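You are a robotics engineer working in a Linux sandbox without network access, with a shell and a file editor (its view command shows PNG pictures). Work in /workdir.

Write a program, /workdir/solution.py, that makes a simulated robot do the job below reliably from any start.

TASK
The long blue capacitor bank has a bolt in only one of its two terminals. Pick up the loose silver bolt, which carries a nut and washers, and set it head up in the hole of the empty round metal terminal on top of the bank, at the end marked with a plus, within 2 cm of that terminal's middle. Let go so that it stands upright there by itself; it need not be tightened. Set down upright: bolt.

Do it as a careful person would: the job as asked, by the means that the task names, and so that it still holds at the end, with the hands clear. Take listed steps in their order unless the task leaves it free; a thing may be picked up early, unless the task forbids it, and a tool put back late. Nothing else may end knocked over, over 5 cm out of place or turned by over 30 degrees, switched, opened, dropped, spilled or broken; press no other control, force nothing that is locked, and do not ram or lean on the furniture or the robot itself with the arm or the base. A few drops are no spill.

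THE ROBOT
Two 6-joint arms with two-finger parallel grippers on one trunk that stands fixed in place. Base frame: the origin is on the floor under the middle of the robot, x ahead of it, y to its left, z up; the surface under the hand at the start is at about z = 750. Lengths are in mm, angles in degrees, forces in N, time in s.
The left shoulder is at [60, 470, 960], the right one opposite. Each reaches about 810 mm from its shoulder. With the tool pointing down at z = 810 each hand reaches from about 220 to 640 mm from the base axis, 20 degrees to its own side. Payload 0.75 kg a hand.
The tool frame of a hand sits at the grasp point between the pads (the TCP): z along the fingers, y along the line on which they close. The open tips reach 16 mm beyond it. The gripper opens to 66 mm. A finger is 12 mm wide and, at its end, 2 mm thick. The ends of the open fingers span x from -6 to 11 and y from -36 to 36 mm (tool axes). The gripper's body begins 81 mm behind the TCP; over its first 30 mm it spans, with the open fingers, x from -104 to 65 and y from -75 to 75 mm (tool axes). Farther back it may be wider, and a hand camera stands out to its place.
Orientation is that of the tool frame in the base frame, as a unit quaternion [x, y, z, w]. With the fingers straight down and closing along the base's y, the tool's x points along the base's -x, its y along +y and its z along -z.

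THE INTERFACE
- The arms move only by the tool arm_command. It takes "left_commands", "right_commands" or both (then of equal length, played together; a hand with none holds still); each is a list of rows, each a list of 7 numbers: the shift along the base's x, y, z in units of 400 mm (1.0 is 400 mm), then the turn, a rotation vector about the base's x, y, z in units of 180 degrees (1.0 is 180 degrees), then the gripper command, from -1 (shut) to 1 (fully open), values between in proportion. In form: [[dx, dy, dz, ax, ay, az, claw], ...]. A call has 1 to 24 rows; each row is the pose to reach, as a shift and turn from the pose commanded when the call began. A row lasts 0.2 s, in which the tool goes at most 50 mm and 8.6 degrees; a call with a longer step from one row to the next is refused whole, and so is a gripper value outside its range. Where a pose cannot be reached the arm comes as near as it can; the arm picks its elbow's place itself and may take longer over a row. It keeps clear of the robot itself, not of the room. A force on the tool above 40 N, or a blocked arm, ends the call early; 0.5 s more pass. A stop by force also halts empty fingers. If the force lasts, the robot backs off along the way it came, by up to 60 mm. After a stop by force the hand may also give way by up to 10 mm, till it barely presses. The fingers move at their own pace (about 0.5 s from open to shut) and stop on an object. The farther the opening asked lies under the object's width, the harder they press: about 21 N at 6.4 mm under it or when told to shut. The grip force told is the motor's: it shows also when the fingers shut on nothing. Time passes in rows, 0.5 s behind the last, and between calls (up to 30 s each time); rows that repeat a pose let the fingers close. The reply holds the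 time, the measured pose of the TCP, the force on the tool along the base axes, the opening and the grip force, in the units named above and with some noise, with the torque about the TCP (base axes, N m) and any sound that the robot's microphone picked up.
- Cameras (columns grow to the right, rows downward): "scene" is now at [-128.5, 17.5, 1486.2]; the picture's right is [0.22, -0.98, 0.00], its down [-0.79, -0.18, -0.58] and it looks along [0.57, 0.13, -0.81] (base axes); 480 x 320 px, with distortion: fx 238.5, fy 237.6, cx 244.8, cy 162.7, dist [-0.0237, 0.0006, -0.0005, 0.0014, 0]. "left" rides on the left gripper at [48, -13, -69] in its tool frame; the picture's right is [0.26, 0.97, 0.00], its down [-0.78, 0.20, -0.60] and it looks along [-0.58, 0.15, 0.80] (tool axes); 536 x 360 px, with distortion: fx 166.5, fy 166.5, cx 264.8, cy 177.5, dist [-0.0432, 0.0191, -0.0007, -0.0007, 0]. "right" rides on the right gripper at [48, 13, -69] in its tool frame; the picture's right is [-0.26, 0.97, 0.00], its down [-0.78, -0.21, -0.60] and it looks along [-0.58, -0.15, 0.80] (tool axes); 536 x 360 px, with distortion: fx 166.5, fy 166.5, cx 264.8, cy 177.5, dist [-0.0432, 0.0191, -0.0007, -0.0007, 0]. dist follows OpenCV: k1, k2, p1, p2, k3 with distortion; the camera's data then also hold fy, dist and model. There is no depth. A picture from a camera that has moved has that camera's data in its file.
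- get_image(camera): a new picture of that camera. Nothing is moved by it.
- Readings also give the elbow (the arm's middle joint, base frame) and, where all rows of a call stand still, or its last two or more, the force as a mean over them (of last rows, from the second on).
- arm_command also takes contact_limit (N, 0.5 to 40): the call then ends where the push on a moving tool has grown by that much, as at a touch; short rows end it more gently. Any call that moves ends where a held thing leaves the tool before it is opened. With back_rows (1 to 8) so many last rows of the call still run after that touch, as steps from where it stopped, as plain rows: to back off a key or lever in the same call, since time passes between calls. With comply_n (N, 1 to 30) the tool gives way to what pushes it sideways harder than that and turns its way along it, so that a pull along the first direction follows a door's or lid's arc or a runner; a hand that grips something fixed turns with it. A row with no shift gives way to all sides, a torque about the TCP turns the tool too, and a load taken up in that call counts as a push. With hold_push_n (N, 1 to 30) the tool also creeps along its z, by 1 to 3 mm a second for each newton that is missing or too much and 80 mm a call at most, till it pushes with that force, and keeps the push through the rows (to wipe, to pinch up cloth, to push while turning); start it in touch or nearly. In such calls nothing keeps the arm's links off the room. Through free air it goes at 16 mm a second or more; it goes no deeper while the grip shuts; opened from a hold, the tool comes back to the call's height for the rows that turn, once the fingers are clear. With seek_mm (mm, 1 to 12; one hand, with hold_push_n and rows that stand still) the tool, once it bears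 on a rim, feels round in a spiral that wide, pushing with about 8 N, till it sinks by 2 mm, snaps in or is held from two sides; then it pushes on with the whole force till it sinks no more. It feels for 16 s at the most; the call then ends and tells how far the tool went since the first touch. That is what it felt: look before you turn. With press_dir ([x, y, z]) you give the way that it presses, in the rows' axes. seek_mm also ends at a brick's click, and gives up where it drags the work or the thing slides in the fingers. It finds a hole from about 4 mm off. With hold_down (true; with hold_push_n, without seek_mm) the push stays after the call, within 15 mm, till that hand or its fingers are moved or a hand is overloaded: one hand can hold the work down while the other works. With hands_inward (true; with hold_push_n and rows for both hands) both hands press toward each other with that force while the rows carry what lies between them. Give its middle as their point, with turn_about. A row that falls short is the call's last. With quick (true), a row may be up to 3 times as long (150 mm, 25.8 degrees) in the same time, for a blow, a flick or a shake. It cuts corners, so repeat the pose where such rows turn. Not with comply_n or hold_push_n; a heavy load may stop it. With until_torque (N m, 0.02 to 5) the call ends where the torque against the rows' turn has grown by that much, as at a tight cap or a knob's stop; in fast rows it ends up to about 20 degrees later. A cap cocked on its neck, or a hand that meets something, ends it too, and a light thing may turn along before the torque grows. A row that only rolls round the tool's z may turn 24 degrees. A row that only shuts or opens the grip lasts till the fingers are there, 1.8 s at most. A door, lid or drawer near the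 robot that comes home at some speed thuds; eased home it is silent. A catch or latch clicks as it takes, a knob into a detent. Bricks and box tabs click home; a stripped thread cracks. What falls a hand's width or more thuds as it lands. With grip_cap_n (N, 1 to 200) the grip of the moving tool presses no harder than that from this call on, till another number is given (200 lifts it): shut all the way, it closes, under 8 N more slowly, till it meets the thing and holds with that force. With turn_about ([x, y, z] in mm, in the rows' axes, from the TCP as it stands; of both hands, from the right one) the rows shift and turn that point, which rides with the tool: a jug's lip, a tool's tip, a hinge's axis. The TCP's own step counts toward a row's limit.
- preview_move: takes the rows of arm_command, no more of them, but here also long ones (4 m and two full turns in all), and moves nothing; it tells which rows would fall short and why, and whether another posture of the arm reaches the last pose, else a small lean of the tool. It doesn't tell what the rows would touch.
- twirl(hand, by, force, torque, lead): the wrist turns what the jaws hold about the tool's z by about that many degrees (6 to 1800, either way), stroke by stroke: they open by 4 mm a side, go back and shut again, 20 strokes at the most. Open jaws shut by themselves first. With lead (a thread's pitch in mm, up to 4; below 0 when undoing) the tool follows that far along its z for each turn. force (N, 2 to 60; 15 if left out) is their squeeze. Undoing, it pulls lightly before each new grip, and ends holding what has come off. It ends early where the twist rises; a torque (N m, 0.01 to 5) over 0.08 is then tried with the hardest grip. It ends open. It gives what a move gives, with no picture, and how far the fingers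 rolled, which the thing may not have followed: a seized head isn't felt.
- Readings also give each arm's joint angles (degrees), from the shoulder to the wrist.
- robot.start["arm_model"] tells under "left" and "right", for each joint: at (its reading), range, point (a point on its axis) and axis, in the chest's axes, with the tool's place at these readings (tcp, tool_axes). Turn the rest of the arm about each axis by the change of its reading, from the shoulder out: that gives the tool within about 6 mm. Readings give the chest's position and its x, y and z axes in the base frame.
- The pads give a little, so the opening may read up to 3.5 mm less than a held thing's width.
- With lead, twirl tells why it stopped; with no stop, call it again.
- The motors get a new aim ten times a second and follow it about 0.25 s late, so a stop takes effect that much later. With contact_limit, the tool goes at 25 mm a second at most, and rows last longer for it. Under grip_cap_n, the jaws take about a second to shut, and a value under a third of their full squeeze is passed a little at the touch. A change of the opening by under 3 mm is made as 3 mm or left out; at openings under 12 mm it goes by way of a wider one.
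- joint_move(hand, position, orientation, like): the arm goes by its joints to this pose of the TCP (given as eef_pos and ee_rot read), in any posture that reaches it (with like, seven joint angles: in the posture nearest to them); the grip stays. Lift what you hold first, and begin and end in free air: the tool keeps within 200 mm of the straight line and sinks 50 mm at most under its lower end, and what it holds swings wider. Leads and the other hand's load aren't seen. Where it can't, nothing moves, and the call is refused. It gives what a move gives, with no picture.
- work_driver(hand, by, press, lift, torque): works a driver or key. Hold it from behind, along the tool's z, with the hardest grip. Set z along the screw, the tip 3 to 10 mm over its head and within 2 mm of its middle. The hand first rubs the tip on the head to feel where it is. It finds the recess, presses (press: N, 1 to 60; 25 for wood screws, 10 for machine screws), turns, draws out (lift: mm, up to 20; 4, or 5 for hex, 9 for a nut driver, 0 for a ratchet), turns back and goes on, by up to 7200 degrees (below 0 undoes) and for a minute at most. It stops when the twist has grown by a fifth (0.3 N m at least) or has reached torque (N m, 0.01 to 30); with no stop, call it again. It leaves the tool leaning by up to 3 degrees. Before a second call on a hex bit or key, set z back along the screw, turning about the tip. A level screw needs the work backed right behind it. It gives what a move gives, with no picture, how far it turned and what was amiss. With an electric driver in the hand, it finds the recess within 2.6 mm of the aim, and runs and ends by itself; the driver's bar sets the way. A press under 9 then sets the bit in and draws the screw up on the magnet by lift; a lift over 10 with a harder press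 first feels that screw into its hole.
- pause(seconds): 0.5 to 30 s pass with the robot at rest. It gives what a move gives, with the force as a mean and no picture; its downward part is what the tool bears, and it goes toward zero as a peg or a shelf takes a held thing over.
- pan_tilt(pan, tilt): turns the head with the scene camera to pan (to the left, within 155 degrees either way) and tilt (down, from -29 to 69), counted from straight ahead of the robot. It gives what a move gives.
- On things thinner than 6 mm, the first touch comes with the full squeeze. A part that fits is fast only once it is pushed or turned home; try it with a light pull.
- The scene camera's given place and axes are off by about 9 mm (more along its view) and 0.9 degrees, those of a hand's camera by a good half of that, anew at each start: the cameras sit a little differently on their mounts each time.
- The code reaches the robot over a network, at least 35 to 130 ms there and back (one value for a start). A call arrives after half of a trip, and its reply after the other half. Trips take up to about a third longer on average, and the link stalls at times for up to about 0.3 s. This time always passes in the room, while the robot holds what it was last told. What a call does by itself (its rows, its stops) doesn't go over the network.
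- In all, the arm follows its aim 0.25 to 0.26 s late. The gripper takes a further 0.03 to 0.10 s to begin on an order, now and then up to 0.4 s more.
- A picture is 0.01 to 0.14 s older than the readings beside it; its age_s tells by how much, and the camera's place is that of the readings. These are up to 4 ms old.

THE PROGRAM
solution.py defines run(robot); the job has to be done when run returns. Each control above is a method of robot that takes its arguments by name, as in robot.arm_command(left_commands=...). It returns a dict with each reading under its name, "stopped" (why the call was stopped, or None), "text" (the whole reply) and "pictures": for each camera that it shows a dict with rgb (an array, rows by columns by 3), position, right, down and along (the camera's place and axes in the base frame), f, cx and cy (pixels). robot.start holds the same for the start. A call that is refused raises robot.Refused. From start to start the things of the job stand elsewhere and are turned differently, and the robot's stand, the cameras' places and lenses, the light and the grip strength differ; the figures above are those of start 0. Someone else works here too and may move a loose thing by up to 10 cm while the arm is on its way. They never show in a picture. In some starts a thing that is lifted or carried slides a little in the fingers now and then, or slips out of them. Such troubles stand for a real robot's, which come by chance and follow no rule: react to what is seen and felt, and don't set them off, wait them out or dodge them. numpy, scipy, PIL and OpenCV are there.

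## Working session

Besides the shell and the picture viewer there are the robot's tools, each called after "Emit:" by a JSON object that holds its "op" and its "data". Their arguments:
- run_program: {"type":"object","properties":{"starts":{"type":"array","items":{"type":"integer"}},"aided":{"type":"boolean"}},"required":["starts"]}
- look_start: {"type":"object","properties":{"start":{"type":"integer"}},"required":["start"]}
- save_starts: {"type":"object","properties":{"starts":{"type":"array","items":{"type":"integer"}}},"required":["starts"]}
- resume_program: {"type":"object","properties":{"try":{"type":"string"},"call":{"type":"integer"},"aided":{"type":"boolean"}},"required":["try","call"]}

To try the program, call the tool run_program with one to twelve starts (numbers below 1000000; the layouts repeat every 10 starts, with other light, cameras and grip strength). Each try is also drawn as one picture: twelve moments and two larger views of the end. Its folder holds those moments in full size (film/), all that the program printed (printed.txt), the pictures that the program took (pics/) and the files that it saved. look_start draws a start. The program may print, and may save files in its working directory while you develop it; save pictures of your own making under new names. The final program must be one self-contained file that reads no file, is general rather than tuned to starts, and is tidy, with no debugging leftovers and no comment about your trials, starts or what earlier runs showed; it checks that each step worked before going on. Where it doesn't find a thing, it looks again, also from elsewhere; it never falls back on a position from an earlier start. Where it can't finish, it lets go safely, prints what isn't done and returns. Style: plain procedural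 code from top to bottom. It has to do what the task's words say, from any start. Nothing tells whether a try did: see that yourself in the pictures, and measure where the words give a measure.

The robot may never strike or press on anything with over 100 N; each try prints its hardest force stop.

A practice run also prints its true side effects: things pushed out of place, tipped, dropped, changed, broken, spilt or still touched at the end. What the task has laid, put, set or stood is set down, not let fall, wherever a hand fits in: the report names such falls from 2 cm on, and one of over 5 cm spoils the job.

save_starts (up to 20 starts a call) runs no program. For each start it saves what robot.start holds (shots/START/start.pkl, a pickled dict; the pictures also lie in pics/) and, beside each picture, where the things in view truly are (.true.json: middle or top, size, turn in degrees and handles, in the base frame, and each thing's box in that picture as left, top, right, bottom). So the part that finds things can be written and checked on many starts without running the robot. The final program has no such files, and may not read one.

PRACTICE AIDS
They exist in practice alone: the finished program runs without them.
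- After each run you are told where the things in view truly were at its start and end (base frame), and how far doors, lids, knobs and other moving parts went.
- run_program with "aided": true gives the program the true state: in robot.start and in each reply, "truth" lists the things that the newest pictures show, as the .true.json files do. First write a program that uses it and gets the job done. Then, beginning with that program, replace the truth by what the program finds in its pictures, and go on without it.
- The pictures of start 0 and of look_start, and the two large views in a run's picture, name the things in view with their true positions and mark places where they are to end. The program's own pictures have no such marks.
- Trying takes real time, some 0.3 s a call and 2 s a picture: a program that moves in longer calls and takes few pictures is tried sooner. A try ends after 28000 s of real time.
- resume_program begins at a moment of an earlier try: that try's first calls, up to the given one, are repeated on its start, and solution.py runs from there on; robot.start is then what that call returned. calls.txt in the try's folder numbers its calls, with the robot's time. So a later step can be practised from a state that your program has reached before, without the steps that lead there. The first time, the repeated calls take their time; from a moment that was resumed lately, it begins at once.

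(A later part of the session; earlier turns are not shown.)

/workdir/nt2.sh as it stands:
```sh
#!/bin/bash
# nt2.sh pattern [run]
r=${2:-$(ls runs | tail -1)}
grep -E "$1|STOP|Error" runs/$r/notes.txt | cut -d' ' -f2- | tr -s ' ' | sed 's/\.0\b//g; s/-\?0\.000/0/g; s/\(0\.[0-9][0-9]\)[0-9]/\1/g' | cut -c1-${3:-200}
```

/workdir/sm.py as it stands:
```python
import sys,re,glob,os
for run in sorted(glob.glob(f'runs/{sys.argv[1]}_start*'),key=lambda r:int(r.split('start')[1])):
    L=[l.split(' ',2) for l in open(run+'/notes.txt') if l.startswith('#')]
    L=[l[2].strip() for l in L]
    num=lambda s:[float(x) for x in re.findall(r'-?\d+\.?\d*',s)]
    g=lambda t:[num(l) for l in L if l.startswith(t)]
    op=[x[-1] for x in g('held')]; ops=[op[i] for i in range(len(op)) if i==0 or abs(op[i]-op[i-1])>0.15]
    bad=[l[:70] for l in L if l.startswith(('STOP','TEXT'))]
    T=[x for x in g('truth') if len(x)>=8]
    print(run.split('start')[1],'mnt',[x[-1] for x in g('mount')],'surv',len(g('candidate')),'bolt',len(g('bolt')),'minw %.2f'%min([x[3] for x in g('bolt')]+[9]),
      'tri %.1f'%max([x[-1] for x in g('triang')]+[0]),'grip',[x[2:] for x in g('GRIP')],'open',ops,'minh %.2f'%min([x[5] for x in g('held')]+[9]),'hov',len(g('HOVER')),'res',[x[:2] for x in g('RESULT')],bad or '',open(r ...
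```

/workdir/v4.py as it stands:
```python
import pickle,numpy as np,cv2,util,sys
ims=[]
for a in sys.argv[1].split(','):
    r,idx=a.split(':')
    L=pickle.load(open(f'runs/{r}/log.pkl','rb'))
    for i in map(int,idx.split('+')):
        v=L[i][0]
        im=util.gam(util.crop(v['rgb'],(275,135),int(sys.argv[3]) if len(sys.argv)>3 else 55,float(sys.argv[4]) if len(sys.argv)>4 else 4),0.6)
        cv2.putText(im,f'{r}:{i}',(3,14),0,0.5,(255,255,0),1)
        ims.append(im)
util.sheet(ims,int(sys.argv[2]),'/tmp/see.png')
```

Emit:
{"op": "run_program", "data": {"starts": [8,10,11,12,13,14,15,16,17,18,19], "aided": true}}

```text
start 8: the program ran to its end; ended at 70 s after 52 calls; force stops 0; side effects: none; picture: runs/046_start8/film.png
truly, at the start (base frame, mm): plus terminal bolt middle [302.0, -24.0, 776.0], turned 162.0 degrees; supercapacitor bank middle [385.0, 49.0, 821.0], turned -82.0 degrees; minus terminal bolt middle [409.0, -117.0, 919.0], turned -82.0 degrees; minus terminal nut middle [409.0, -117.0, 900.0], turned to 90.0 degrees (shut 0.0, open 12470.0); minus terminal washer middle [409.0, -117.0, 894.0], slid to -0.0 (shut 0.0, open 43.0); plus terminal nut middle [302.0, -24.0, 765.0], turned to 90.0 degrees (shut 0.0, open 7862.0); plus terminal washer middle [302.0, -24.0, 758.0], slid to -0.2 (shut 0.0, open 27.0); pliers handle middle [317.0, -197.0, 756.0], turned to 5.0 degrees (shut 0.0, open 34.0); pliers middle [338.0, -199.0, 756.0], turned 81.0 degrees; fan rotor middle [296.0, 428.0, 858.0], turned to -0.0 degrees (shut 0.0, open 360.0); black alligator clip lever middle [402.0, -260.0, 756.0], turned to -0.0 degrees (shut 0.0, open 38.0); black alligator clip middle [409.0, -257.0, 756.0], turned 138.0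 degrees; black banana plug middle [551.0, -68.0, 783.0], turned -97.0 degrees; red banana plug middle [554.0, -49.0, 783.0], turned -97.0 degrees; adapter minus wire middle [480.0, 66.0, 752.0]; black meter lead middle [516.0, 22.0, 762.0]
truly, at the end (base frame, mm): plus terminal bolt middle [363.0, 206.0, 919.0], turned 149.0 degrees; supercapacitor bank middle [385.0, 49.0, 821.0], turned -82.0 degrees; plus terminal nut middle [363.0, 206.0, 908.0], turned to 90.0 degrees (shut 0.0, open 7862.0); plus spring washer middle [363.0, 206.0, 904.0], slid to 0.3 (shut 0.0, open 28.0); plus terminal washer middle [363.0, 206.0, 901.0], slid to -0.2 (shut 0.0, open 27.0); fan rotor middle [296.0, 428.0, 858.0], turned to -0.0 degrees (shut 0.0, open 360.0); hand fan middle [296.0, 428.0, 831.0], turned 51.0 degrees; fan button middle [310.0, 417.0, 792.0], slid to -0.0 (shut 0.0, open 2.0); red tape marker middle [405.0, 369.0, 776.0], turned -91.0 degrees; adapter plus wire middle [419.0, 392.0, 779.0]; adapter plus wire middle [402.0, 322.0, 759.0]; minus terminal bolt middle [408.0, -117.0, 919.0], turned -82.0 degrees; power adapter middle [536.0, 322.0, 791.0], turned -115.0 degrees; taped splice middle [424.0, 273.0, 755.0], turned -90.0 degrees; power strip middle [477.0, 374.0, 766.0], turned -115.0 degrees; minus terminal nut middle [408.0, -117.0, 900.0], turned to 90.0 degrees (shut 0.0, open 12470.0)
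truly, parts that move: minus terminal nut turns from 0 (shut) to 12470 (open) degrees: 90 at the start, 90 to 90 on the way, 90 at the end; minus terminal washer slides from 0 (shut) to 43 (open) mm: -0 at the start, -0 to -0 on the way, -0 at the end; plus terminal nut turns from 0 (shut) to 7862 (open) degrees: 90 at the start, 90 to 90 on the way, 90 at the end; plus terminal washer slides from 0 (shut) to 27 (open) mm: -0.2 at the start, -0.2 to -0.2 on the way, -0.2 at the end; pliers handle turns from 0 (shut) to 34 (open) degrees: 5 at the start, 5 to 5 on the way, 5 at the end; fan rotor turns from 0 (shut) to 360 (open) degrees: -0 at the start, -0 to -0 on the way, -0 at the end; black alligator clip lever turns from 0 (shut) to 38 (open) degrees: -0 at the start, -0 to -0 on the way, -0 at the end; red alligator clip lever turns from 0 (shut) to 38 (open) degrees: -0 at the start, -0 to -0 on the way, -0 at the end
The bolt stands in the plus terminal.

start 10: the program ran to its end; ended at 71 s after 52 calls; force stops 0; side effects: none; picture: runs/046_start10/film.png
truly, at the start (base frame, mm): supercapacitor bank middle [335.0, 49.0, 821.0], turned -82.0 degrees; fan rotor middle [246.0, 428.0, 858.0], turned to -0.0 degrees (shut 0.0, open 360.0); hand fan middle [246.0, 428.0, 831.0], turned 51.0 degrees; load resistor middle [380.0, -430.0, 757.0], turned -78.0 degrees; test lamp middle [500.0, -450.0, 771.0], turned -98.0 degrees; glass fuse middle [470.0, -535.0, 753.0], turned -65.0 degrees; adapter plus wire middle [369.0, 392.0, 779.0]; red tape marker middle [355.0, 369.0, 776.0], turned -91.0 degrees; spanner middle [270.0, -500.0, 754.0], turned -82.0 degrees; ceramic fuse middle [510.0, -547.0, 753.0], turned -105.0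 degrees; marker pen middle [370.0, -640.0, 759.0], turned 7.0 degrees; power adapter middle [486.0, 322.0, 791.0], turned -115.0 degrees; power strip middle [427.0, 374.0, 766.0], turned -115.0 degrees; adapter plus wire middle [352.0, 322.0, 759.0]; fan stand middle [246.0, 428.0, 763.0], turned 51.0 degrees; nine-volt battery middle [620.0, -415.0, 774.0], turned -80.0 degrees
truly, at the end (base frame, mm): plus terminal bolt middle [313.0, 206.0, 919.0], turned -142.0 degrees; supercapacitor bank middle [335.0, 49.0, 821.0], turned -82.0 degrees; plus terminal nut middle [313.0, 206.0, 908.0], turned to 90.0 degrees (shut 0.0, open 7862.0); plus spring washer middle [313.0, 206.0, 904.0], slid to 0.3 (shut 0.0, open 28.0); plus terminal washer middle [313.0, 206.0, 901.0], slid to -0.2 (shut 0.0, open 27.0); fan rotor middle [246.0, 428.0, 858.0], turned to -0.0 degrees (shut 0.0, open 360.0); hand fan middle [246.0, 428.0, 831.0], turned 51.0 degrees; red tape marker middle [355.0, 369.0, 776.0], turned -91.0 degrees; adapter plus wire middle [369.0, 392.0, 779.0]; power adapter middle [486.0, 322.0, 791.0], turned -115.0 degrees; fan button middle [260.0, 417.0, 792.0], slid to -0.0 (shut 0.0, open 2.0); adapter plus wire middle [352.0, 322.0, 759.0]; power strip middle [427.0, 374.0, 766.0], turned -115.0 degrees; taped splice middle [374.0, 273.0, 755.0], turned -90.0 degrees; load resistor middle [380.0, -430.0, 757.0], turned -78.0 degrees; test lamp middle [500.0, -450.0, 771.0], turned -98.0 degrees
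truly, parts that move: fan rotor turns from 0 (shut) to 360 (open) degrees: -0 at the start, -0 to -0 on the way, -0 at the end; red alligator clip lever turns from 0 (shut) to 38 (open) degrees: -0 at the start, -0 to -0 on the way, -0 at the end; multimeter range dial turns from 0 (shut) to 180 (open) degrees: 54 at the start, 54 to 54 on the way, 54 at the end; minus terminal nut turns from 0 (shut) to 12470 (open) degrees: 90 at the start, 90 to 90 on the way, 90 at the end; minus spring washer slides from 0 (shut) to 44 (open) mm: 0.3 at the start, 0.3 to 0.3 on the way, 0.3 at the end; minus terminal washer slides from 0 (shut) to 43 (open) mm: -0 at the start, -0 to -0 on the way, -0 at the end; pliers handle turns from 0 (shut) to 34 (open) degrees: 5 at the start, 5 to 5 on the way, 5 at the end; plus terminal nut turns from 0 (shut) to 7862 (open) degrees: 90 at the start, 90 to 90 on the way, 90 at the end
The bolt stands in the plus terminal.

start 11: the program ran to its end; ended at 72 s after 52 calls; force stops 0; side effects: none; picture: runs/046_start11/film.png
truly, at the start (base frame, mm): plus terminal bolt middle [302.0, -20.0, 776.0], turned -111.0 degrees; supercapacitor bank middle [385.0, 49.0, 821.0], turned -82.0 degrees; minus terminal bolt middle [409.0, -117.0, 919.0], turned -82.0 degrees; minus terminal nut middle [409.0, -117.0, 900.0], turned to 90.0 degrees (shut 0.0, open 12470.0); minus terminal washer middle [409.0, -117.0, 894.0], slid to -0.0 (shut 0.0, open 43.0); plus terminal nut middle [302.0, -20.0, 765.0], turned to 90.0 degrees (shut 0.0, open 7862.0); plus terminal washer middle [302.0, -20.0, 758.0], slid to -0.2 (shut 0.0, open 27.0); pliers handle middle [317.0, -197.0, 756.0], turned to 5.0 degrees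 (shut 0.0, open 34.0); pliers middle [338.0, -199.0, 756.0], turned 81.0 degrees; adapter minus wire middle [480.0, 66.0, 752.0]; black meter lead middle [516.0, 22.0, 762.0]; red meter lead middle [518.0, 43.0, 764.0]; adapter plus wire middle [464.0, 140.0, 754.0]; red banana plug middle [554.0, -49.0, 783.0], turned -97.0 degrees; black banana plug middle [551.0, -68.0, 783.0], turned -97.0 degrees; hand fan middle [296.0, 428.0, 831.0], turned 51.0 degrees
truly, at the end (base frame, mm): plus terminal bolt middle [363.0, 206.0, 919.0], turned -120.0 degrees; supercapacitor bank middle [385.0, 49.0, 821.0], turned -82.0 degrees; plus terminal nut middle [363.0, 206.0, 908.0], turned to 90.0 degrees (shut 0.0, open 7862.0); plus spring washer middle [363.0, 206.0, 904.0], slid to 0.3 (shut 0.0, open 28.0); plus terminal washer middle [363.0, 206.0, 901.0], slid to -0.2 (shut 0.0, open 27.0); fan rotor middle [296.0, 428.0, 858.0], turned to -0.0 degrees (shut 0.0, open 360.0); hand fan middle [296.0, 428.0, 831.0], turned 51.0 degrees; fan button middle [310.0, 416.0, 792.0], slid to -0.0 (shut 0.0, open 2.0); red tape marker middle [405.0, 368.0, 776.0], turned -91.0 degrees; adapter plus wire middle [419.0, 392.0, 779.0]; minus terminal bolt middle [409.0, -117.0, 919.0], turned -82.0 degrees; adapter plus wire middle [402.0, 322.0, 759.0]; power adapter middle [536.0, 322.0, 791.0], turned -115.0 degrees; power strip middle [477.0, 374.0, 766.0], turned -115.0 degrees; minus terminal nut middle [409.0, -117.0, 900.0], turned to 90.0 degrees (shut 0.0, open 12470.0); minus terminal washer middle [409.0, -117.0, 894.0], slid to -0.0 (shut 0.0, open 43.0)
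truly, parts that move: minus terminal nut turns from 0 (shut) to 12470 (open) degrees: 90 at the start, 90 to 90 on the way, 90 at the end; minus terminal washer slides from 0 (shut) to 43 (open) mm: -0 at the start, -0 to -0 on the way, -0 at the end; plus terminal nut turns from 0 (shut) to 7862 (open) degrees: 90 at the start, 90 to 90 on the way, 90 at the end; plus terminal washer slides from 0 (shut) to 27 (open) mm: -0.2 at the start, -0.2 to -0.2 on the way, -0.2 at the end; pliers handle turns from 0 (shut) to 34 (open) degrees: 5 at the start, 5 to 5 on the way, 5 at the end; fan button slides from 0 (shut) to 2 (open) mm: -0 at the start, -0 to -0 on the way, -0 at the end; black alligator clip lever turns from 0 (shut) to 38 (open) degrees: -0 at the start, -0 to -0 on the way, -0 at the end; red alligator clip lever turns from 0 (shut) to 38 (open) degrees: -0 at the start, -0 to -0 on the way, -0 at the end
The bolt stands in the plus terminal.

start 12: the program ran to its end; ended at 72 s after 52 calls; force stops 0; side effects: none; picture: runs/046_start12/film.png
truly, at the start (base frame, mm): plus terminal bolt middle [302.0, 42.0, 776.0], turned -154.0 degrees; supercapacitor bank middle [385.0, 49.0, 821.0], turned -82.0 degrees; minus terminal bolt middle [409.0, -117.0, 919.0], turned -82.0 degrees; minus terminal nut middle [409.0, -117.0, 900.0], turned to 90.0 degrees (shut 0.0, open 12470.0); minus terminal washer middle [409.0, -117.0, 894.0], slid to -0.0 (shut 0.0, open 43.0); plus terminal nut middle [302.0, 42.0, 765.0], turned to 90.0 degrees (shut 0.0, open 7862.0); plus terminal washer middle [302.0, 42.0, 758.0], slid to -0.2 (shut 0.0, open 27.0); pliers handle middle [317.0, -197.0, 756.0], turned to 5.0 degrees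 (shut 0.0, open 34.0); pliers middle [338.0, -199.0, 756.0], turned 81.0 degrees; adapter minus wire middle [480.0, 66.0, 752.0]; hand fan middle [296.0, 428.0, 831.0], turned 51.0 degrees; black meter lead middle [516.0, 22.0, 762.0]; red meter lead middle [518.0, 43.0, 764.0]; adapter plus wire middle [464.0, 140.0, 754.0]; red banana plug middle [554.0, -49.0, 783.0], turned -97.0 degrees; black banana plug middle [551.0, -68.0, 783.0], turned -97.0 degrees
truly, at the end (base frame, mm): plus terminal bolt middle [363.0, 206.0, 919.0], turned -160.0 degrees; supercapacitor bank middle [385.0, 49.0, 821.0], turned -82.0 degrees; plus terminal nut middle [363.0, 206.0, 908.0], turned to 90.0 degrees (shut 0.0, open 7862.0); plus spring washer middle [363.0, 206.0, 904.0], slid to 0.3 (shut 0.0, open 28.0); plus terminal washer middle [363.0, 206.0, 901.0], slid to -0.2 (shut 0.0, open 27.0); fan rotor middle [296.0, 428.0, 858.0], turned to -0.0 degrees (shut 0.0, open 360.0); hand fan middle [296.0, 428.0, 831.0], turned 51.0 degrees; fan button middle [310.0, 416.0, 792.0], slid to -0.0 (shut 0.0, open 2.0); red tape marker middle [405.0, 368.0, 776.0], turned -91.0 degrees; adapter plus wire middle [419.0, 392.0, 779.0]; minus terminal bolt middle [409.0, -117.0, 919.0], turned -82.0 degrees; adapter plus wire middle [402.0, 322.0, 759.0]; power adapter middle [536.0, 322.0, 791.0], turned -115.0 degrees; minus terminal nut middle [409.0, -117.0, 900.0], turned to 90.0 degrees (shut 0.0, open 12470.0); power strip middle [477.0, 374.0, 766.0], turned -115.0 degrees; minus terminal washer middle [409.0, -117.0, 894.0], slid to -0.0 (shut 0.0, open 43.0)
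truly, parts that move: minus terminal nut turns from 0 (shut) to 12470 (open) degrees: 90 at the start, 90 to 90 on the way, 90 at the end; minus terminal washer slides from 0 (shut) to 43 (open) mm: -0 at the start, -0 to -0 on the way, -0 at the end; plus terminal nut turns from 0 (shut) to 7862 (open) degrees: 90 at the start, 90 to 90 on the way, 90 at the end; plus terminal washer slides from 0 (shut) to 27 (open) mm: -0.2 at the start, -0.2 to -0.2 on the way, -0.2 at the end; pliers handle turns from 0 (shut) to 34 (open) degrees: 5 at the start, 5 to 5 on the way, 5 at the end; fan button slides from 0 (shut) to 2 (open) mm: -0 at the start, -0 to -0 on the way, -0 at the end; black alligator clip lever turns from 0 (shut) to 38 (open) degrees: -0 at the start, -0 to -0 on the way, -0 at the end; red alligator clip lever turns from 0 (shut) to 38 (open) degrees: -0 at the start, -0 to -0 on the way, -0 at the end
The bolt stands in the plus terminal.

start 13: the program ran to its end; ended at 82 s after 59 calls; force stops 0; side effects: none; picture: runs/046_start13/film.png
truly, at the start (base frame, mm): plus terminal bolt middle [304.0, 30.0, 776.0], turned 174.0 degrees; supercapacitor bank middle [385.0, 99.0, 821.0], turned -82.0 degrees; spanner middle [320.0, -450.0, 754.0], turned -82.0 degrees; load resistor middle [430.0, -380.0, 757.0], turned -78.0 degrees; marker pen middle [420.0, -590.0, 759.0], turned 7.0 degrees; glass fuse middle [520.0, -485.0, 753.0], turned -65.0 degrees; test lamp middle [550.0, -400.0, 771.0], turned -98.0 degrees; ceramic fuse middle [560.0, -497.0, 753.0], turned -105.0 degrees; pen middle [400.0, -660.0, 755.0], turned -6.0 degrees; fan rotor middle [296.0, 478.0, 858.0], turned to -0.0 degrees (shut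 0.0, open 360.0); round battery middle [650.0, -490.0, 757.0], turned -82.0 degrees; hand fan middle [296.0, 478.0, 831.0], turned 51.0 degrees; black alligator clip lever middle [402.0, -210.0, 756.0], turned to -0.0 degrees (shut 0.0, open 38.0); black alligator clip middle [409.0, -207.0, 756.0], turned 138.0 degrees; nine-volt battery middle [682.0, -415.0, 774.0], turned -105.0 degrees; nine-volt battery middle [670.0, -365.0, 774.0], turned -80.0 degrees
truly, at the end (base frame, mm): plus terminal bolt middle [363.0, 256.0, 919.0], turned 173.0 degrees; supercapacitor bank middle [385.0, 99.0, 821.0], turned -82.0 degrees; plus terminal nut middle [363.0, 256.0, 908.0], turned to 90.0 degrees (shut 0.0, open 7862.0); plus spring washer middle [363.0, 256.0, 904.0], slid to 0.3 (shut 0.0, open 28.0); plus terminal washer middle [363.0, 256.0, 901.0], slid to -0.2 (shut 0.0, open 27.0); fan rotor middle [296.0, 478.0, 858.0], turned to -0.0 degrees (shut 0.0, open 360.0); hand fan middle [296.0, 478.0, 831.0], turned 51.0 degrees; red tape marker middle [405.0, 419.0, 776.0], turned -91.0 degrees; fan button middle [310.0, 467.0, 792.0], slid to -0.0 (shut 0.0, open 2.0); adapter plus wire middle [419.0, 442.0, 779.0]; adapter plus wire middle [402.0, 372.0, 759.0]; power adapter middle [536.0, 372.0, 791.0], turned -115.0 degrees; spanner middle [320.0, -450.0, 754.0], turned -82.0 degrees; load resistor middle [430.0, -380.0, 757.0], turned -78.0 degrees; red alligator clip middle [473.0, 275.0, 756.0], turned -15.0 degrees; power strip middle [477.0, 424.0, 766.0], turned -115.0 degrees
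truly, parts that move: fan rotor turns from 0 (shut) to 360 (open) degrees: -0 at the start, -0 to -0 on the way, -0 at the end; black alligator clip lever turns from 0 (shut) to 38 (open) degrees: -0 at the start, -0 to -0 on the way, -0 at the end; minus terminal nut turns from 0 (shut) to 12470 (open) degrees: 90 at the start, 90 to 90 on the way, 90 at the end; minus terminal washer slides from 0 (shut) to 43 (open) mm: -0 at the start, -0 to -0 on the way, -0 at the end; red alligator clip lever turns from 0 (shut) to 38 (open) degrees: -0 at the start, -0 to -0 on the way, -0 at the end; plus terminal nut turns from 0 (shut) to 7862 (open) degrees: 90 at the start, 90 to 90 on the way, 90 at the end; multimeter range dial turns from 0 (shut) to 180 (open) degrees: 54 at the start, 54 to 54 on the way, 54 at the end; red probe-end clip lever turns from 0 (shut) to 38 (open) degrees: 3.4 at the start, 3.4 to 3.4 on the way, 3.4 at the end
The bolt stands in the plus terminal.

start 14: the program ran to its end; ended at 69 s after 52 calls; force stops 0; side effects: none; picture: runs/046_start14/film.png
truly, at the start (base frame, mm): plus terminal bolt middle [237.0, -12.0, 776.0], turned -113.0 degrees; supercapacitor bank middle [335.0, 49.0, 821.0], turned -82.0 degrees; minus terminal bolt middle [359.0, -117.0, 919.0], turned -82.0 degrees; minus terminal nut middle [359.0, -117.0, 900.0], turned to 90.0 degrees (shut 0.0, open 12470.0); minus terminal washer middle [359.0, -117.0, 894.0], slid to -0.0 (shut 0.0, open 43.0); plus terminal nut middle [237.0, -12.0, 765.0], turned to 90.0 degrees (shut 0.0, open 7862.0); plus terminal washer middle [237.0, -12.0, 758.0], slid to -0.2 (shut 0.0, open 27.0); pliers handle middle [267.0, -197.0, 756.0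], turned to 5.0 degrees (shut 0.0, open 34.0); pliers middle [288.0, -199.0, 756.0], turned 81.0 degrees; black banana plug middle [501.0, -68.0, 783.0], turned -97.0 degrees; red banana plug middle [504.0, -49.0, 783.0], turned -97.0 degrees; black meter lead middle [466.0, 22.0, 762.0]; adapter minus wire middle [430.0, 66.0, 752.0]; red meter lead middle [468.0, 43.0, 764.0]; fan rotor middle [246.0, 428.0, 858.0], turned to -0.0 degrees (shut 0.0, open 360.0); adapter plus wire middle [414.0, 140.0, 754.0]
truly, at the end (base frame, mm): plus terminal bolt middle [313.0, 206.0, 919.0], turned -123.0 degrees; supercapacitor bank middle [335.0, 49.0, 821.0], turned -82.0 degrees; plus terminal nut middle [313.0, 206.0, 908.0], turned to 90.0 degrees (shut 0.0, open 7862.0); plus spring washer middle [313.0, 206.0, 904.0], slid to 0.3 (shut 0.0, open 28.0); plus terminal washer middle [313.0, 206.0, 901.0], slid to -0.2 (shut 0.0, open 27.0); fan rotor middle [246.0, 428.0, 858.0], turned to -0.0 degrees (shut 0.0, open 360.0); hand fan middle [246.0, 428.0, 831.0], turned 51.0 degrees; red tape marker middle [355.0, 369.0, 776.0], turned -91.0 degrees; power adapter middle [486.0, 322.0, 791.0], turned -115.0 degrees; adapter plus wire middle [369.0, 392.0, 779.0]; minus terminal bolt middle [359.0, -117.0, 919.0], turned -82.0 degrees; fan button middle [260.0, 417.0, 792.0], slid to -0.0 (shut 0.0, open 2.0); adapter plus wire middle [352.0, 322.0, 759.0]; power strip middle [427.0, 374.0, 766.0], turned -115.0 degrees; minus terminal nut middle [359.0, -117.0, 900.0], turned to 90.0 degrees (shut 0.0, open 12470.0); minus spring washer middle [359.0, -117.0, 896.0], slid to 0.3 (shut 0.0, open 44.0)
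truly, parts that move: minus terminal nut turns from 0 (shut) to 12470 (open) degrees: 90 at the start, 90 to 90 on the way, 90 at the end; minus terminal washer slides from 0 (shut) to 43 (open) mm: -0 at the start, -0 to -0 on the way, -0 at the end; plus terminal nut turns from 0 (shut) to 7862 (open) degrees: 90 at the start, 90 to 90 on the way, 90 at the end; plus terminal washer slides from 0 (shut) to 27 (open) mm: -0.2 at the start, -0.2 to -0.2 on the way, -0.2 at the end; pliers handle turns from 0 (shut) to 34 (open) degrees: 5 at the start, 5 to 5 on the way, 5 at the end; fan rotor turns from 0 (shut) to 360 (open) degrees: -0 at the start, -0 to -0 on the way, -0 at the end; black alligator clip lever turns from 0 (shut) to 38 (open) degrees: -0 at the start, -0 to -0 on the way, -0 at the end; red alligator clip lever turns from 0 (shut) to 38 (open) degrees: -0 at the start, -0 to -0 on the way, -0 at the end
The bolt stands in the plus terminal.

start 15: the program ran to its end; ended at 71 s after 53 calls; force stops 0; side effects: none; picture: runs/046_start15/film.png
truly, at the start (base frame, mm): plus terminal bolt middle [340.0, -26.0, 776.0], turned 77.0 degrees; supercapacitor bank middle [435.0, 49.0, 821.0], turned -82.0 degrees; minus terminal bolt middle [459.0, -117.0, 919.0], turned -82.0 degrees; minus terminal nut middle [459.0, -117.0, 900.0], turned to 90.0 degrees (shut 0.0, open 12470.0); minus terminal washer middle [459.0, -117.0, 894.0], slid to -0.0 (shut 0.0, open 43.0); plus terminal nut middle [340.0, -26.0, 765.0], turned to 90.0 degrees (shut 0.0, open 7862.0); plus terminal washer middle [340.0, -26.0, 758.0], slid to -0.2 (shut 0.0, open 27.0); pliers handle middle [367.0, -197.0, 756.0], turned to 5.0 degrees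 (shut 0.0, open 34.0); pliers middle [388.0, -199.0, 756.0], turned 81.0 degrees; fan rotor middle [346.0, 428.0, 858.0], turned to -0.0 degrees (shut 0.0, open 360.0); hand fan middle [346.0, 428.0, 831.0], turned 51.0 degrees; black alligator clip lever middle [452.0, -260.0, 756.0], turned to -0.0 degrees (shut 0.0, open 38.0); black alligator clip middle [459.0, -257.0, 756.0], turned 138.0 degrees; adapter minus wire middle [530.0, 66.0, 752.0]; adapter plus wire middle [452.0, 322.0, 759.0]; red meter lead middle [568.0, 43.0, 764.0]
truly, at the end (base frame, mm): plus terminal bolt middle [413.0, 206.0, 919.0], turned 72.0 degrees; supercapacitor bank middle [435.0, 49.0, 821.0], turned -82.0 degrees; plus terminal nut middle [413.0, 206.0, 908.0], turned to 90.0 degrees (shut 0.0, open 7862.0); plus spring washer middle [413.0, 206.0, 904.0], slid to 0.3 (shut 0.0, open 28.0); plus terminal washer middle [413.0, 206.0, 901.0], slid to -0.2 (shut 0.0, open 27.0); fan rotor middle [346.0, 428.0, 858.0], turned to -0.0 degrees (shut 0.0, open 360.0); hand fan middle [346.0, 428.0, 831.0], turned 51.0 degrees; fan button middle [360.0, 417.0, 792.0], slid to -0.0 (shut 0.0, open 2.0); red tape marker middle [455.0, 369.0, 776.0], turned -91.0 degrees; adapter plus wire middle [469.0, 392.0, 779.0]; adapter plus wire middle [452.0, 322.0, 759.0]; minus terminal bolt middle [458.0, -117.0, 919.0], turned -82.0 degrees; fan stand middle [346.0, 428.0, 763.0], turned 51.0 degrees; taped splice middle [474.0, 273.0, 755.0], turned -90.0 degrees; minus terminal nut middle [458.0, -117.0, 900.0], turned to 90.0 degrees (shut 0.0, open 12470.0); power adapter middle [586.0, 322.0, 791.0], turned -115.0 degrees
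truly, parts that move: minus terminal nut turns from 0 (shut) to 12470 (open) degrees: 90 at the start, 90 to 90 on the way, 90 at the end; minus terminal washer slides from 0 (shut) to 43 (open) mm: -0 at the start, -0 to -0 on the way, -0 at the end; plus terminal nut turns from 0 (shut) to 7862 (open) degrees: 90 at the start, 90 to 90 on the way, 90 at the end; plus terminal washer slides from 0 (shut) to 27 (open) mm: -0.2 at the start, -0.2 to -0.2 on the way, -0.2 at the end; pliers handle turns from 0 (shut) to 34 (open) degrees: 5 at the start, 5 to 5 on the way, 5 at the end; fan rotor turns from 0 (shut) to 360 (open) degrees: -0 at the start, -0 to -0 on the way, -0 at the end; black alligator clip lever turns from 0 (shut) to 38 (open) degrees: -0 at the start, -0 to -0 on the way, -0 at the end; red alligator clip lever turns from 0 (shut) to 38 (open) degrees: -0 at the start, -0 to -0 on the way, -0 at the end
The bolt stands in the plus terminal.

start 16: the program ran to its end; ended at 71 s after 53 calls; force stops 0; side effects: none; picture: runs/046_start16/film.png
truly, at the start (base frame, mm): plus terminal bolt middle [237.0, -31.0, 776.0], turned 100.0 degrees; supercapacitor bank middle [335.0, 49.0, 821.0], turned -82.0 degrees; minus terminal bolt middle [359.0, -117.0, 919.0], turned -82.0 degrees; minus terminal washer middle [359.0, -117.0, 894.0], slid to -0.0 (shut 0.0, open 43.0); plus terminal washer middle [237.0, -31.0, 758.0], slid to -0.2 (shut 0.0, open 27.0); fan rotor middle [246.0, 428.0, 858.0], turned to -0.0 degrees (shut 0.0, open 360.0); power adapter middle [486.0, 322.0, 791.0], turned -115.0 degrees; adapter minus wire middle [430.0, 66.0, 752.0]; hand fan middle [246.0, 428.0, 831.0], turned 51.0 degrees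; black meter lead middle [466.0, 22.0, 762.0]; red tape marker middle [355.0, 368.0, 776.0], turned -91.0 degrees; red meter lead middle [468.0, 43.0, 764.0]; adapter plus wire middle [369.0, 392.0, 779.0]; red banana plug middle [504.0, -49.0, 783.0], turned -97.0 degrees; black banana plug middle [501.0, -68.0, 783.0], turned -97.0 degrees; adapter plus wire middle [352.0, 322.0, 759.0]
truly, at the end (base frame, mm): plus terminal bolt middle [313.0, 206.0, 919.0], turned 91.0 degrees; supercapacitor bank middle [335.0, 49.0, 821.0], turned -82.0 degrees; plus terminal nut middle [313.0, 206.0, 908.0], turned to 90.0 degrees (shut 0.0, open 7862.0); plus spring washer middle [313.0, 206.0, 904.0], slid to 0.3 (shut 0.0, open 28.0); plus terminal washer middle [313.0, 206.0, 901.0], slid to -0.2 (shut 0.0, open 27.0); fan rotor middle [246.0, 428.0, 858.0], turned to -0.0 degrees (shut 0.0, open 360.0); hand fan middle [246.0, 428.0, 831.0], turned 51.0 degrees; red tape marker middle [355.0, 368.0, 776.0], turned -91.0 degrees; adapter plus wire middle [369.0, 392.0, 779.0]; power adapter middle [486.0, 322.0, 791.0], turned -115.0 degrees; minus terminal bolt middle [359.0, -117.0, 919.0], turned -82.0 degrees; fan button middle [260.0, 416.0, 792.0], slid to -0.0 (shut 0.0, open 2.0); adapter plus wire middle [352.0, 322.0, 759.0]; power strip middle [427.0, 374.0, 766.0], turned -115.0 degrees; minus terminal nut middle [359.0, -117.0, 900.0], turned to 90.0 degrees (shut 0.0, open 12470.0); minus spring washer middle [359.0, -117.0, 896.0], slid to 0.3 (shut 0.0, open 44.0)
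truly, parts that move: minus terminal washer slides from 0 (shut) to 43 (open) mm: -0 at the start, -0 to -0 on the way, -0 at the end; plus terminal washer slides from 0 (shut) to 27 (open) mm: -0.2 at the start, -0.2 to -0.2 on the way, -0.2 at the end; fan rotor turns from 0 (shut) to 360 (open) degrees: -0 at the start, -0 to -0 on the way, -0 at the end; red alligator clip lever turns from 0 (shut) to 38 (open) degrees: -0 at the start, -0 to -0 on the way, -0 at the end; red probe-end clip lever turns from 0 (shut) to 38 (open) degrees: 3.4 at the start, 3.4 to 3.4 on the way, 3.4 at the end; black alligator clip lever turns from 0 (shut) to 38 (open) degrees: -0 at the start, -0 to -0 on the way, -0 at the end; pliers handle turns from 0 (shut) to 34 (open) degrees: 5 at the start, 5 to 5 on the way, 5 at the end; minus terminal nut turns from 0 (shut) to 12470 (open) degrees: 90 at the start, 90 to 90 on the way, 90 at the end
The bolt stands in the plus terminal.

start 17: the program ran to its end; ended at 86 s after 65 calls; force stops 0; side effects: none; picture: runs/046_start17/film.png
truly, at the start (base frame, mm): plus terminal bolt middle [236.0, 2.0, 776.0], turned -88.0 degrees; supercapacitor bank middle [335.0, 49.0, 821.0], turned -82.0 degrees; minus terminal bolt middle [359.0, -117.0, 919.0], turned -82.0 degrees; minus terminal nut middle [359.0, -117.0, 900.0], turned to 90.0 degrees (shut 0.0, open 12470.0); minus terminal washer middle [359.0, -117.0, 894.0], slid to -0.0 (shut 0.0, open 43.0); fan rotor middle [246.0, 428.0, 858.0], turned to -0.0 degrees (shut 0.0, open 360.0); plus terminal washer middle [236.0, 2.0, 758.0], slid to -0.2 (shut 0.0, open 27.0); hand fan middle [246.0, 428.0, 831.0], turned 51.0 degrees; adapter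 minus wire middle [430.0, 66.0, 752.0]; black meter lead middle [466.0, 22.0, 762.0]; red meter lead middle [468.0, 43.0, 764.0]; red banana plug middle [504.0, -49.0, 783.0], turned -97.0 degrees; black banana plug middle [501.0, -68.0, 783.0], turned -97.0 degrees; adapter plus wire middle [369.0, 392.0, 779.0]; red tape marker middle [355.0, 368.0, 776.0], turned -91.0 degrees; pliers handle middle [267.0, -197.0, 756.0], turned to 5.0 degrees (shut 0.0, open 34.0)
truly, at the end (base frame, mm): plus terminal bolt middle [313.0, 206.0, 919.0], turned -96.0 degrees; supercapacitor bank middle [335.0, 49.0, 821.0], turned -82.0 degrees; plus terminal nut middle [313.0, 206.0, 908.0], turned to 90.0 degrees (shut 0.0, open 7862.0); plus spring washer middle [313.0, 206.0, 904.0], slid to 0.3 (shut 0.0, open 28.0); plus terminal washer middle [313.0, 206.0, 901.0], slid to -0.2 (shut 0.0, open 27.0); fan rotor middle [246.0, 428.0, 858.0], turned to -0.0 degrees (shut 0.0, open 360.0); hand fan middle [246.0, 428.0, 831.0], turned 51.0 degrees; red tape marker middle [355.0, 368.0, 776.0], turned -91.0 degrees; adapter plus wire middle [369.0, 392.0, 779.0]; power adapter middle [486.0, 322.0, 791.0], turned -115.0 degrees; fan button middle [260.0, 416.0, 792.0], slid to -0.0 (shut 0.0, open 2.0); minus terminal bolt middle [359.0, -117.0, 919.0], turned -82.0 degrees; adapter plus wire middle [352.0, 322.0, 759.0]; power strip middle [427.0, 374.0, 766.0], turned -115.0 degrees; minus terminal nut middle [359.0, -117.0, 900.0], turned to 90.0 degrees (shut 0.0, open 12470.0); taped splice middle [374.0, 272.0, 755.0], turned -90.0 degrees
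truly, parts that move: minus terminal nut turns from 0 (shut) to 12470 (open) degrees: 90 at the start, 90 to 90 on the way, 90 at the end; minus terminal washer slides from 0 (shut) to 43 (open) mm: -0 at the start, -0 to -0 on the way, -0 at the end; fan rotor turns from 0 (shut) to 360 (open) degrees: -0 at the start, -0 to -0 on the way, -0 at the end; plus terminal washer slides from 0 (shut) to 27 (open) mm: -0.2 at the start, -0.2 to -0.2 on the way, -0.2 at the end; pliers handle turns from 0 (shut) to 34 (open) degrees: 5 at the start, 5 to 5 on the way, 5 at the end; red alligator clip lever turns from 0 (shut) to 38 (open) degrees: -0 at the start, -0 to -0 on the way, -0 at the end; black alligator clip lever turns from 0 (shut) to 38 (open) degrees: -0 at the start, -0 to -0 on the way, -0 at the end; plus terminal nut turns from 0 (shut) to 7862 (open) degrees: 90 at the start, 90 to 90 on the way, 90 at the end
The bolt stands in the plus terminal.

start 18: the program ran to its end; ended at 77 s after 57 calls; force stops 0; side effects: none; picture: runs/046_start18/film.png
truly, at the start (base frame, mm): plus terminal bolt middle [302.0, -24.0, 776.0], turned 162.0 degrees; supercapacitor bank middle [385.0, 49.0, 821.0], turned -82.0 degrees; minus terminal bolt middle [409.0, -117.0, 919.0], turned -82.0 degrees; minus terminal nut middle [409.0, -117.0, 900.0], turned to 90.0 degrees (shut 0.0, open 12470.0); minus terminal washer middle [409.0, -117.0, 894.0], slid to -0.0 (shut 0.0, open 43.0); fan rotor middle [296.0, 428.0, 858.0], turned to -0.0 degrees (shut 0.0, open 360.0); hand fan middle [296.0, 428.0, 831.0], turned 51.0 degrees; red tape marker middle [405.0, 368.0, 776.0], turned -91.0 degrees; adapter plus wire middle [419.0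, 392.0, 779.0]; plus terminal washer middle [302.0, -24.0, 758.0], slid to -0.2 (shut 0.0, open 27.0); adapter plus wire middle [402.0, 322.0, 759.0]; taped splice middle [424.0, 272.0, 755.0], turned -90.0 degrees; power adapter middle [536.0, 322.0, 791.0], turned -115.0 degrees; adapter plus wire middle [455.0, 223.0, 755.0]; power strip middle [477.0, 374.0, 766.0], turned -115.0 degrees; red alligator clip middle [473.0, 225.0, 756.0], turned -15.0 degrees
truly, at the end (base frame, mm): plus terminal bolt middle [363.0, 206.0, 919.0], turned 154.0 degrees; supercapacitor bank middle [385.0, 49.0, 821.0], turned -82.0 degrees; plus terminal nut middle [363.0, 206.0, 908.0], turned to 90.0 degrees (shut 0.0, open 7862.0); plus spring washer middle [363.0, 206.0, 904.0], slid to 0.3 (shut 0.0, open 28.0); plus terminal washer middle [363.0, 206.0, 901.0], slid to -0.2 (shut 0.0, open 27.0); fan rotor middle [296.0, 428.0, 858.0], turned to -0.0 degrees (shut 0.0, open 360.0); hand fan middle [296.0, 428.0, 831.0], turned 51.0 degrees; fan button middle [310.0, 416.0, 792.0], slid to -0.0 (shut 0.0, open 2.0); red tape marker middle [405.0, 368.0, 776.0], turned -91.0 degrees; adapter plus wire middle [419.0, 392.0, 779.0]; adapter plus wire middle [402.0, 322.0, 759.0]; power adapter middle [536.0, 322.0, 791.0], turned -115.0 degrees; minus terminal bolt middle [409.0, -117.0, 919.0], turned -82.0 degrees; power strip middle [477.0, 374.0, 766.0], turned -115.0 degrees; minus terminal nut middle [409.0, -117.0, 900.0], turned to 90.0 degrees (shut 0.0, open 12470.0); fan stand middle [297.0, 427.0, 763.0], turned 51.0 degrees
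truly, parts that move: minus terminal nut turns from 0 (shut) to 12470 (open) degrees: 90 at the start, 90 to 90 on the way, 90 at the end; minus terminal washer slides from 0 (shut) to 43 (open) mm: -0 at the start, -0 to -0 on the way, -0 at the end; fan rotor turns from 0 (shut) to 360 (open) degrees: -0 at the start, -0 to -0 on the way, -0 at the end; plus terminal washer slides from 0 (shut) to 27 (open) mm: -0.2 at the start, -0.2 to -0.2 on the way, -0.2 at the end; red alligator clip lever turns from 0 (shut) to 38 (open) degrees: -0 at the start, -0 to -0 on the way, -0 at the end; red probe-end clip lever turns from 0 (shut) to 38 (open) degrees: 3.4 at the start, 3.4 to 3.4 on the way, 3.4 at the end; black alligator clip lever turns from 0 (shut) to 38 (open) degrees: -0 at the start, -0 to -0 on the way, -0 at the end; fan button slides from 0 (shut) to 2 (open) mm: -0 at the start, -0 to -0 on the way, -0 at the end
The bolt stands in the plus terminal.

start 19: the program ran to its end; ended at 66 s after 51 calls; force stops 0; side effects: none; picture: runs/046_start19/film.png
truly, at the start (base frame, mm): plus terminal bolt middle [250.0, 110.0, 776.0], turned 82.0 degrees; supercapacitor bank middle [335.0, 99.0, 821.0], turned -82.0 degrees; glass fuse middle [470.0, -485.0, 753.0], turned -65.0 degrees; load resistor middle [380.0, -380.0, 757.0], turned -78.0 degrees; marker pen middle [370.0, -590.0, 759.0], turned 7.0 degrees; test lamp middle [500.0, -400.0, 771.0], turned -98.0 degrees; ceramic fuse middle [510.0, -497.0, 753.0], turned -105.0 degrees; spanner middle [270.0, -450.0, 754.0], turned -82.0 degrees; hand fan middle [246.0, 478.0, 831.0], turned 51.0 degrees; pen middle [350.0, -660.0, 755.0], turned -6.0 degrees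; round battery middle [600.0, -490.0, 757.0], turned -82.0 degrees; nine-volt battery middle [632.0, -415.0, 774.0], turned -105.0 degrees; nine-volt battery middle [620.0, -365.0, 774.0], turned -80.0 degrees; round battery middle [635.0, -490.0, 757.0], turned -102.0 degrees; red tape marker middle [355.0, 419.0, 776.0], turned -91.0 degrees; black alligator clip lever middle [352.0, -210.0, 756.0], turned to -0.0 degrees (shut 0.0, open 38.0)
truly, at the end (base frame, mm): plus terminal bolt middle [313.0, 256.0, 919.0], turned 78.0 degrees; supercapacitor bank middle [335.0, 99.0, 821.0], turned -82.0 degrees; plus terminal nut middle [313.0, 256.0, 908.0], turned to 90.0 degrees (shut 0.0, open 7862.0); plus spring washer middle [313.0, 256.0, 904.0], slid to 0.3 (shut 0.0, open 28.0); plus terminal washer middle [313.0, 256.0, 901.0], slid to -0.2 (shut 0.0, open 27.0); fan rotor middle [246.0, 478.0, 858.0], turned to -0.0 degrees (shut 0.0, open 360.0); power adapter middle [486.0, 372.0, 791.0], turned -115.0 degrees; hand fan middle [246.0, 478.0, 831.0], turned 51.0 degrees; red tape marker middle [355.0, 419.0, 776.0], turned -91.0 degrees; adapter plus wire middle [369.0, 442.0, 779.0]; adapter plus wire middle [352.0, 372.0, 759.0]; taped splice middle [374.0, 323.0, 755.0], turned -90.0 degrees; fan button middle [260.0, 467.0, 792.0], slid to -0.0 (shut 0.0, open 2.0); power strip middle [427.0, 424.0, 766.0], turned -115.0 degrees; adapter cord middle [488.0, 288.0, 771.0]; load resistor middle [380.0, -380.0, 757.0], turned -78.0 degrees
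truly, parts that move: black alligator clip lever turns from 0 (shut) to 38 (open) degrees: -0 at the start, -0 to -0 on the way, -0 at the end; minus terminal washer slides from 0 (shut) to 43 (open) mm: -0 at the start, -0 to -0 on the way, -0 at the end; multimeter range dial turns from 0 (shut) to 180 (open) degrees: 54 at the start, 54 to 54 on the way, 54 at the end; plus terminal nut turns from 0 (shut) to 7862 (open) degrees: 90 at the start, 90 to 90 on the way, 90 at the end; plus terminal washer slides from 0 (shut) to 27 (open) mm: -0.2 at the start, -0.2 to -0.2 on the way, -0.2 at the end; fan rotor turns from 0 (shut) to 360 (open) degrees: -0 at the start, -0 to -0 on the way, -0 at the end; red alligator clip lever turns from 0 (shut) to 38 (open) degrees: -0 at the start, -0 to -0 on the way, -0 at the end; pliers handle turns from 0 (shut) to 34 (open) degrees: 5 at the start, 5 to 5 on the way, 5 at the end
The bolt stands in the plus terminal.
```

```bash
cd /workdir && python sm.py 046
```

```text
8 mnt [1.0] surv 1 bolt 7 minw 0.68 tri 0.8 grip [[0.568, 0.043, 1.1]] open [13.9, 13.6] minh 0.73 hov 1 res [[0.285, 0.374]]  The bolt sta
10 mnt [0.986] surv 1 bolt 7 minw 0.83 tri 1.4 grip [[0.037, -0.319, 1.1]] open [14.4, 15.4] minh 0.73 hov 1 res [[-0.162, -0.439]]  The bolt sta
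11 mnt [1.0] surv 1 bolt 7 minw 0.87 tri 0.7 grip [[0.888, -0.22, 2.7]] open [14.3] minh 0.78 hov 1 res [[0.124, -0.151]]  The bolt sta
12 mnt [1.0] surv 1 bolt 7 minw 0.85 tri 1.7 grip [[1.8, 2.2, 4.9]] open [14.9] minh 0.80 hov 1 res [[0.805, 0.599]]  The bolt sta
13 mnt [0.959] surv 1 bolt 7 minw 0.72 tri 4.8 grip [[1.1, -2.5, 1.9]] open [14.0] minh 0.52 hov 3 res [[1.2, 2.1]]  The bolt sta
14 mnt [0.98] surv 1 bolt 7 minw 0.57 tri 1.2 grip [[2.6, -0.701, 2.7]] open [14.1, 13.7] minh 0.68 hov 1 res [[-1.0, 0.435]]  The bolt sta
15 mnt [1.0] surv 1 bolt 7 minw 0.83 tri 0.9 grip [[0.968, -2.2, -0.555]] open [13.7, 12.9] minh 0.62 hov 1 res [[0.907, -0.485]]  The bolt sta
16 mnt [1.0] surv 1 bolt 7 minw 0.77 tri 1.0 grip [[2.2, -1.6, 1.4]] open [14.0] minh 0.73 hov 1 res [[0.493, 0.212]]  The bolt sta
17 mnt [1.0] surv 1 bolt 7 minw 0.80 tri 1.0 grip [[2.5, -1.5, 4.7]] open [14.5] minh 0.75 hov 4 res [[0.019, -0.116]]  The bolt sta
18 mnt [0.939] surv 1 bolt 7 minw 0.87 tri 0.8 grip [[3.0, -0.224, 2.9]] open [14.3] minh 0.53 hov 2 res [[0.213, 0.204]]  The bolt sta
19 mnt [1.0] surv 1 bolt 7 minw 0.90 tri 1.6 grip [[0.848, -1.0, 3.2]] open [14.4] minh 0.78 hov 1 res [[0.2, 0.139]]  The bolt sta
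```

```bash
cd /workdir && ./nt2.sh "terminal|bolt|triang|held|HOVER|RESULT" 046_start13 100 | grep -v truth; for s in 17 18; do ./nt2.sh "held|HOVER|RESULT|truth" 046_start$s 100 | tail -13; done; python v4.py 046_start13:10+11+14+17,046_start18:10+11+14+17 4 55 2.8
```

```text
v2 terminal [369.3 243.9 901.8] 1 1
v4 bolt [305 8.9 755.4] 0.86 [0.27 2.8 36] 0.79 1.3
v4 triangulate [300.5 16.6 751.6] [2.8 2.1 -0.00] 0.92
v5 bolt [297.7 15.3 753.7] 0.86 [0.49 0.41 40.9] 1 1.3
v5 triangulate [299.2 15.7 753.4] [2.9 2.4 3.1] 1
v6 bolt [295.9 15.1 754] 0.93 [0.44 0.70 41.1] 0.83 1.4
v6 triangulate [298 16.4 752.9] [3.2 2.3 0.17] 2.1
v7 bolt [296.9 16 756.1] 0.86 [1.4 0.79 38.3] 0.70 1.4
v7 triangulate [297.8 16.5 753.4] [3.2 2.4 0.41] 2.5
v8 bolt [297 15.9 753.1] 0.96 [0.58 0.28 41.8] 0.79 1.4
v8 triangulate [297.6 16.2 753.2] [3.2 2.3 0.43] 2.4
v9 bolt [296.8 15.9 752] 0.78 [4.4 1.7 34.7] 0 0.99
v9 triangulate [297.6 16.2 753.1] [3.3 2.2 0.56] 3.2
v10 held [1.2 -0.00 1.5] up [0.05 0.08] 0.51 0 open 14
v10 held [1.1 0.00 1.4] up [0.05 0.05] 0.63 0 open 14
v11 held [1 0.00 1.4] up [-0.00 0.08] 0.63 0.58 open 14
v11 terminal [363.8 249.9 900.1] 1 1
v11 triangulate [363.8 249.9 900.1] [3.3 2.2 0.56] 0
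v12 held [0.93 0.00 1.4] up [0.00 0.00] 0.68 0 open 14
v12 terminal [363.6 249.5 897] 1 1
v12 triangulate [362.8 248.3 898.3] [2.5 2.8 1.3] 0.39
v13 held [0.84 0.00 1.4] up [0.00 -0.00] 0.91 0.41 open 14
v13 terminal [358.3 243.2 900.5] 1 1
v13 triangulate [359 238.1 895.1] [-2.3 4.9 -3.5] 2.2
v14 held [0.88 -0.00 1.4] up [-0.00 -0.01] 0.88 0 open 14
v14 terminal [357.8 235.9 896.3] 1 1
v14 triangulate [359.5 238.2 894.4] [-2.2 4.6 -3.5] 4.8
v15 held [0.89 0 1.4] up [-0.00 0] 0.83 0 open 14
v15 terminal [358.3 237.2 896.2] 1 1
v15 triangulate [358.8 238 895.2] [-2 4.7 -3.5] 4
v16 held [0.93 -0.00 1.5] up [0.00 0.00] 0.90 0 open 14
v16 terminal [358.8 238.9 895.1] 0.62 0.83
v16 triangulate [358.5 240.6 895.3] [-0.57 5 -2.8] 3.4
v17 held [0.83 0.00 1.4] up [0 0.00] 0.75 0 open 14
v17 HOVER [-0.97 0.73 6.2] 0.00
v18 held [0.79 0.00 1.4] up [-0.00 -0.00] 0.80 0 open 14
v18 HOVER [2.3 1.3 9.1] 0.00
v19 held [0.74 0.00 1.4] up [0.00 0.00] 0.80 0 open 14
v19 HOVER [-0.15 0.43 7.5] 0.00
v20 bolt [358.2 242.2 898.4] 0.71 [0.15 3.2 46.6] 0 1.1
v20 RESULT [1.2 2.1 0]
v17 held [2.1 0 3.4] up [0.00 0.00] 0.80 0 open 14.5
v17 HOVER [-1.1 1.5 6.1] 0.00
v17 truth [[313 208 923] -95 897] [-0.01 0] [335 49 821]
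v18 held [2.1 0 3.4] up [0.00 -0.00] 0.78 0 open 14.5
v18 HOVER [0.81 1.8 4.3] 0.00
v18 truth [[313 207 927] -95 901] [-0.01 0] [335 49 821]
v19 held [2 0 3.4] up [0.00 -0.00] 0.80 0 open 14.5
v19 HOVER [0.92 1 9.3] 0.00
v19 truth [[313 206 925] -96 899] [-0.02 0] [335 49 821]
v20 held [2 0 3.4] up [-0.00 -0.00] 0.85 0 open 14.5
v20 HOVER [0.83 -0.26 6.9] 0.00
v20 truth [[313 206 919] -96 893] [0 0] [335 49 821]
v21 RESULT [0.01 -0.11 0]
v14 held [2.8 -0.05 2.3] up [0.01 -0.01] 0.85 0.62 open 14.2
v14 truth [[364 202 968] 154 942] [-0.03 -0.01] [385 49 821]
v15 held [2.8 0 2.3] up [-0.00 0.00] 0.88 0 open 14.2
v15 truth [[363 205 946] 154 919] [-0.03 0] [385 49 821]
v16 held [2.9 0 2.3] up [-0.00 0.01] 0.83 0 open 14.2
v16 truth [[363 207 925] 154 899] [-0.02 -0.02] [385 49 821]
v17 held [2.8 0 2.2] up [-0.00 -0.00] 0.75 0 open 14.2
v17 HOVER [0.41 0.91 7.4] 0.00
v17 truth [[363 205 925] 154 899] [-0.02 -0.01] [385 49 821]
v18 held [2.8 0 2.2] up [-0.00 0.00] 0.76 0 open 14.2
v18 HOVER [0.18 -0.43 6.7] 0.00
v18 truth [[363 206 919] 154 893] [0 0] [385 49 821]
v19 RESULT [0.21 0.20 0]
```

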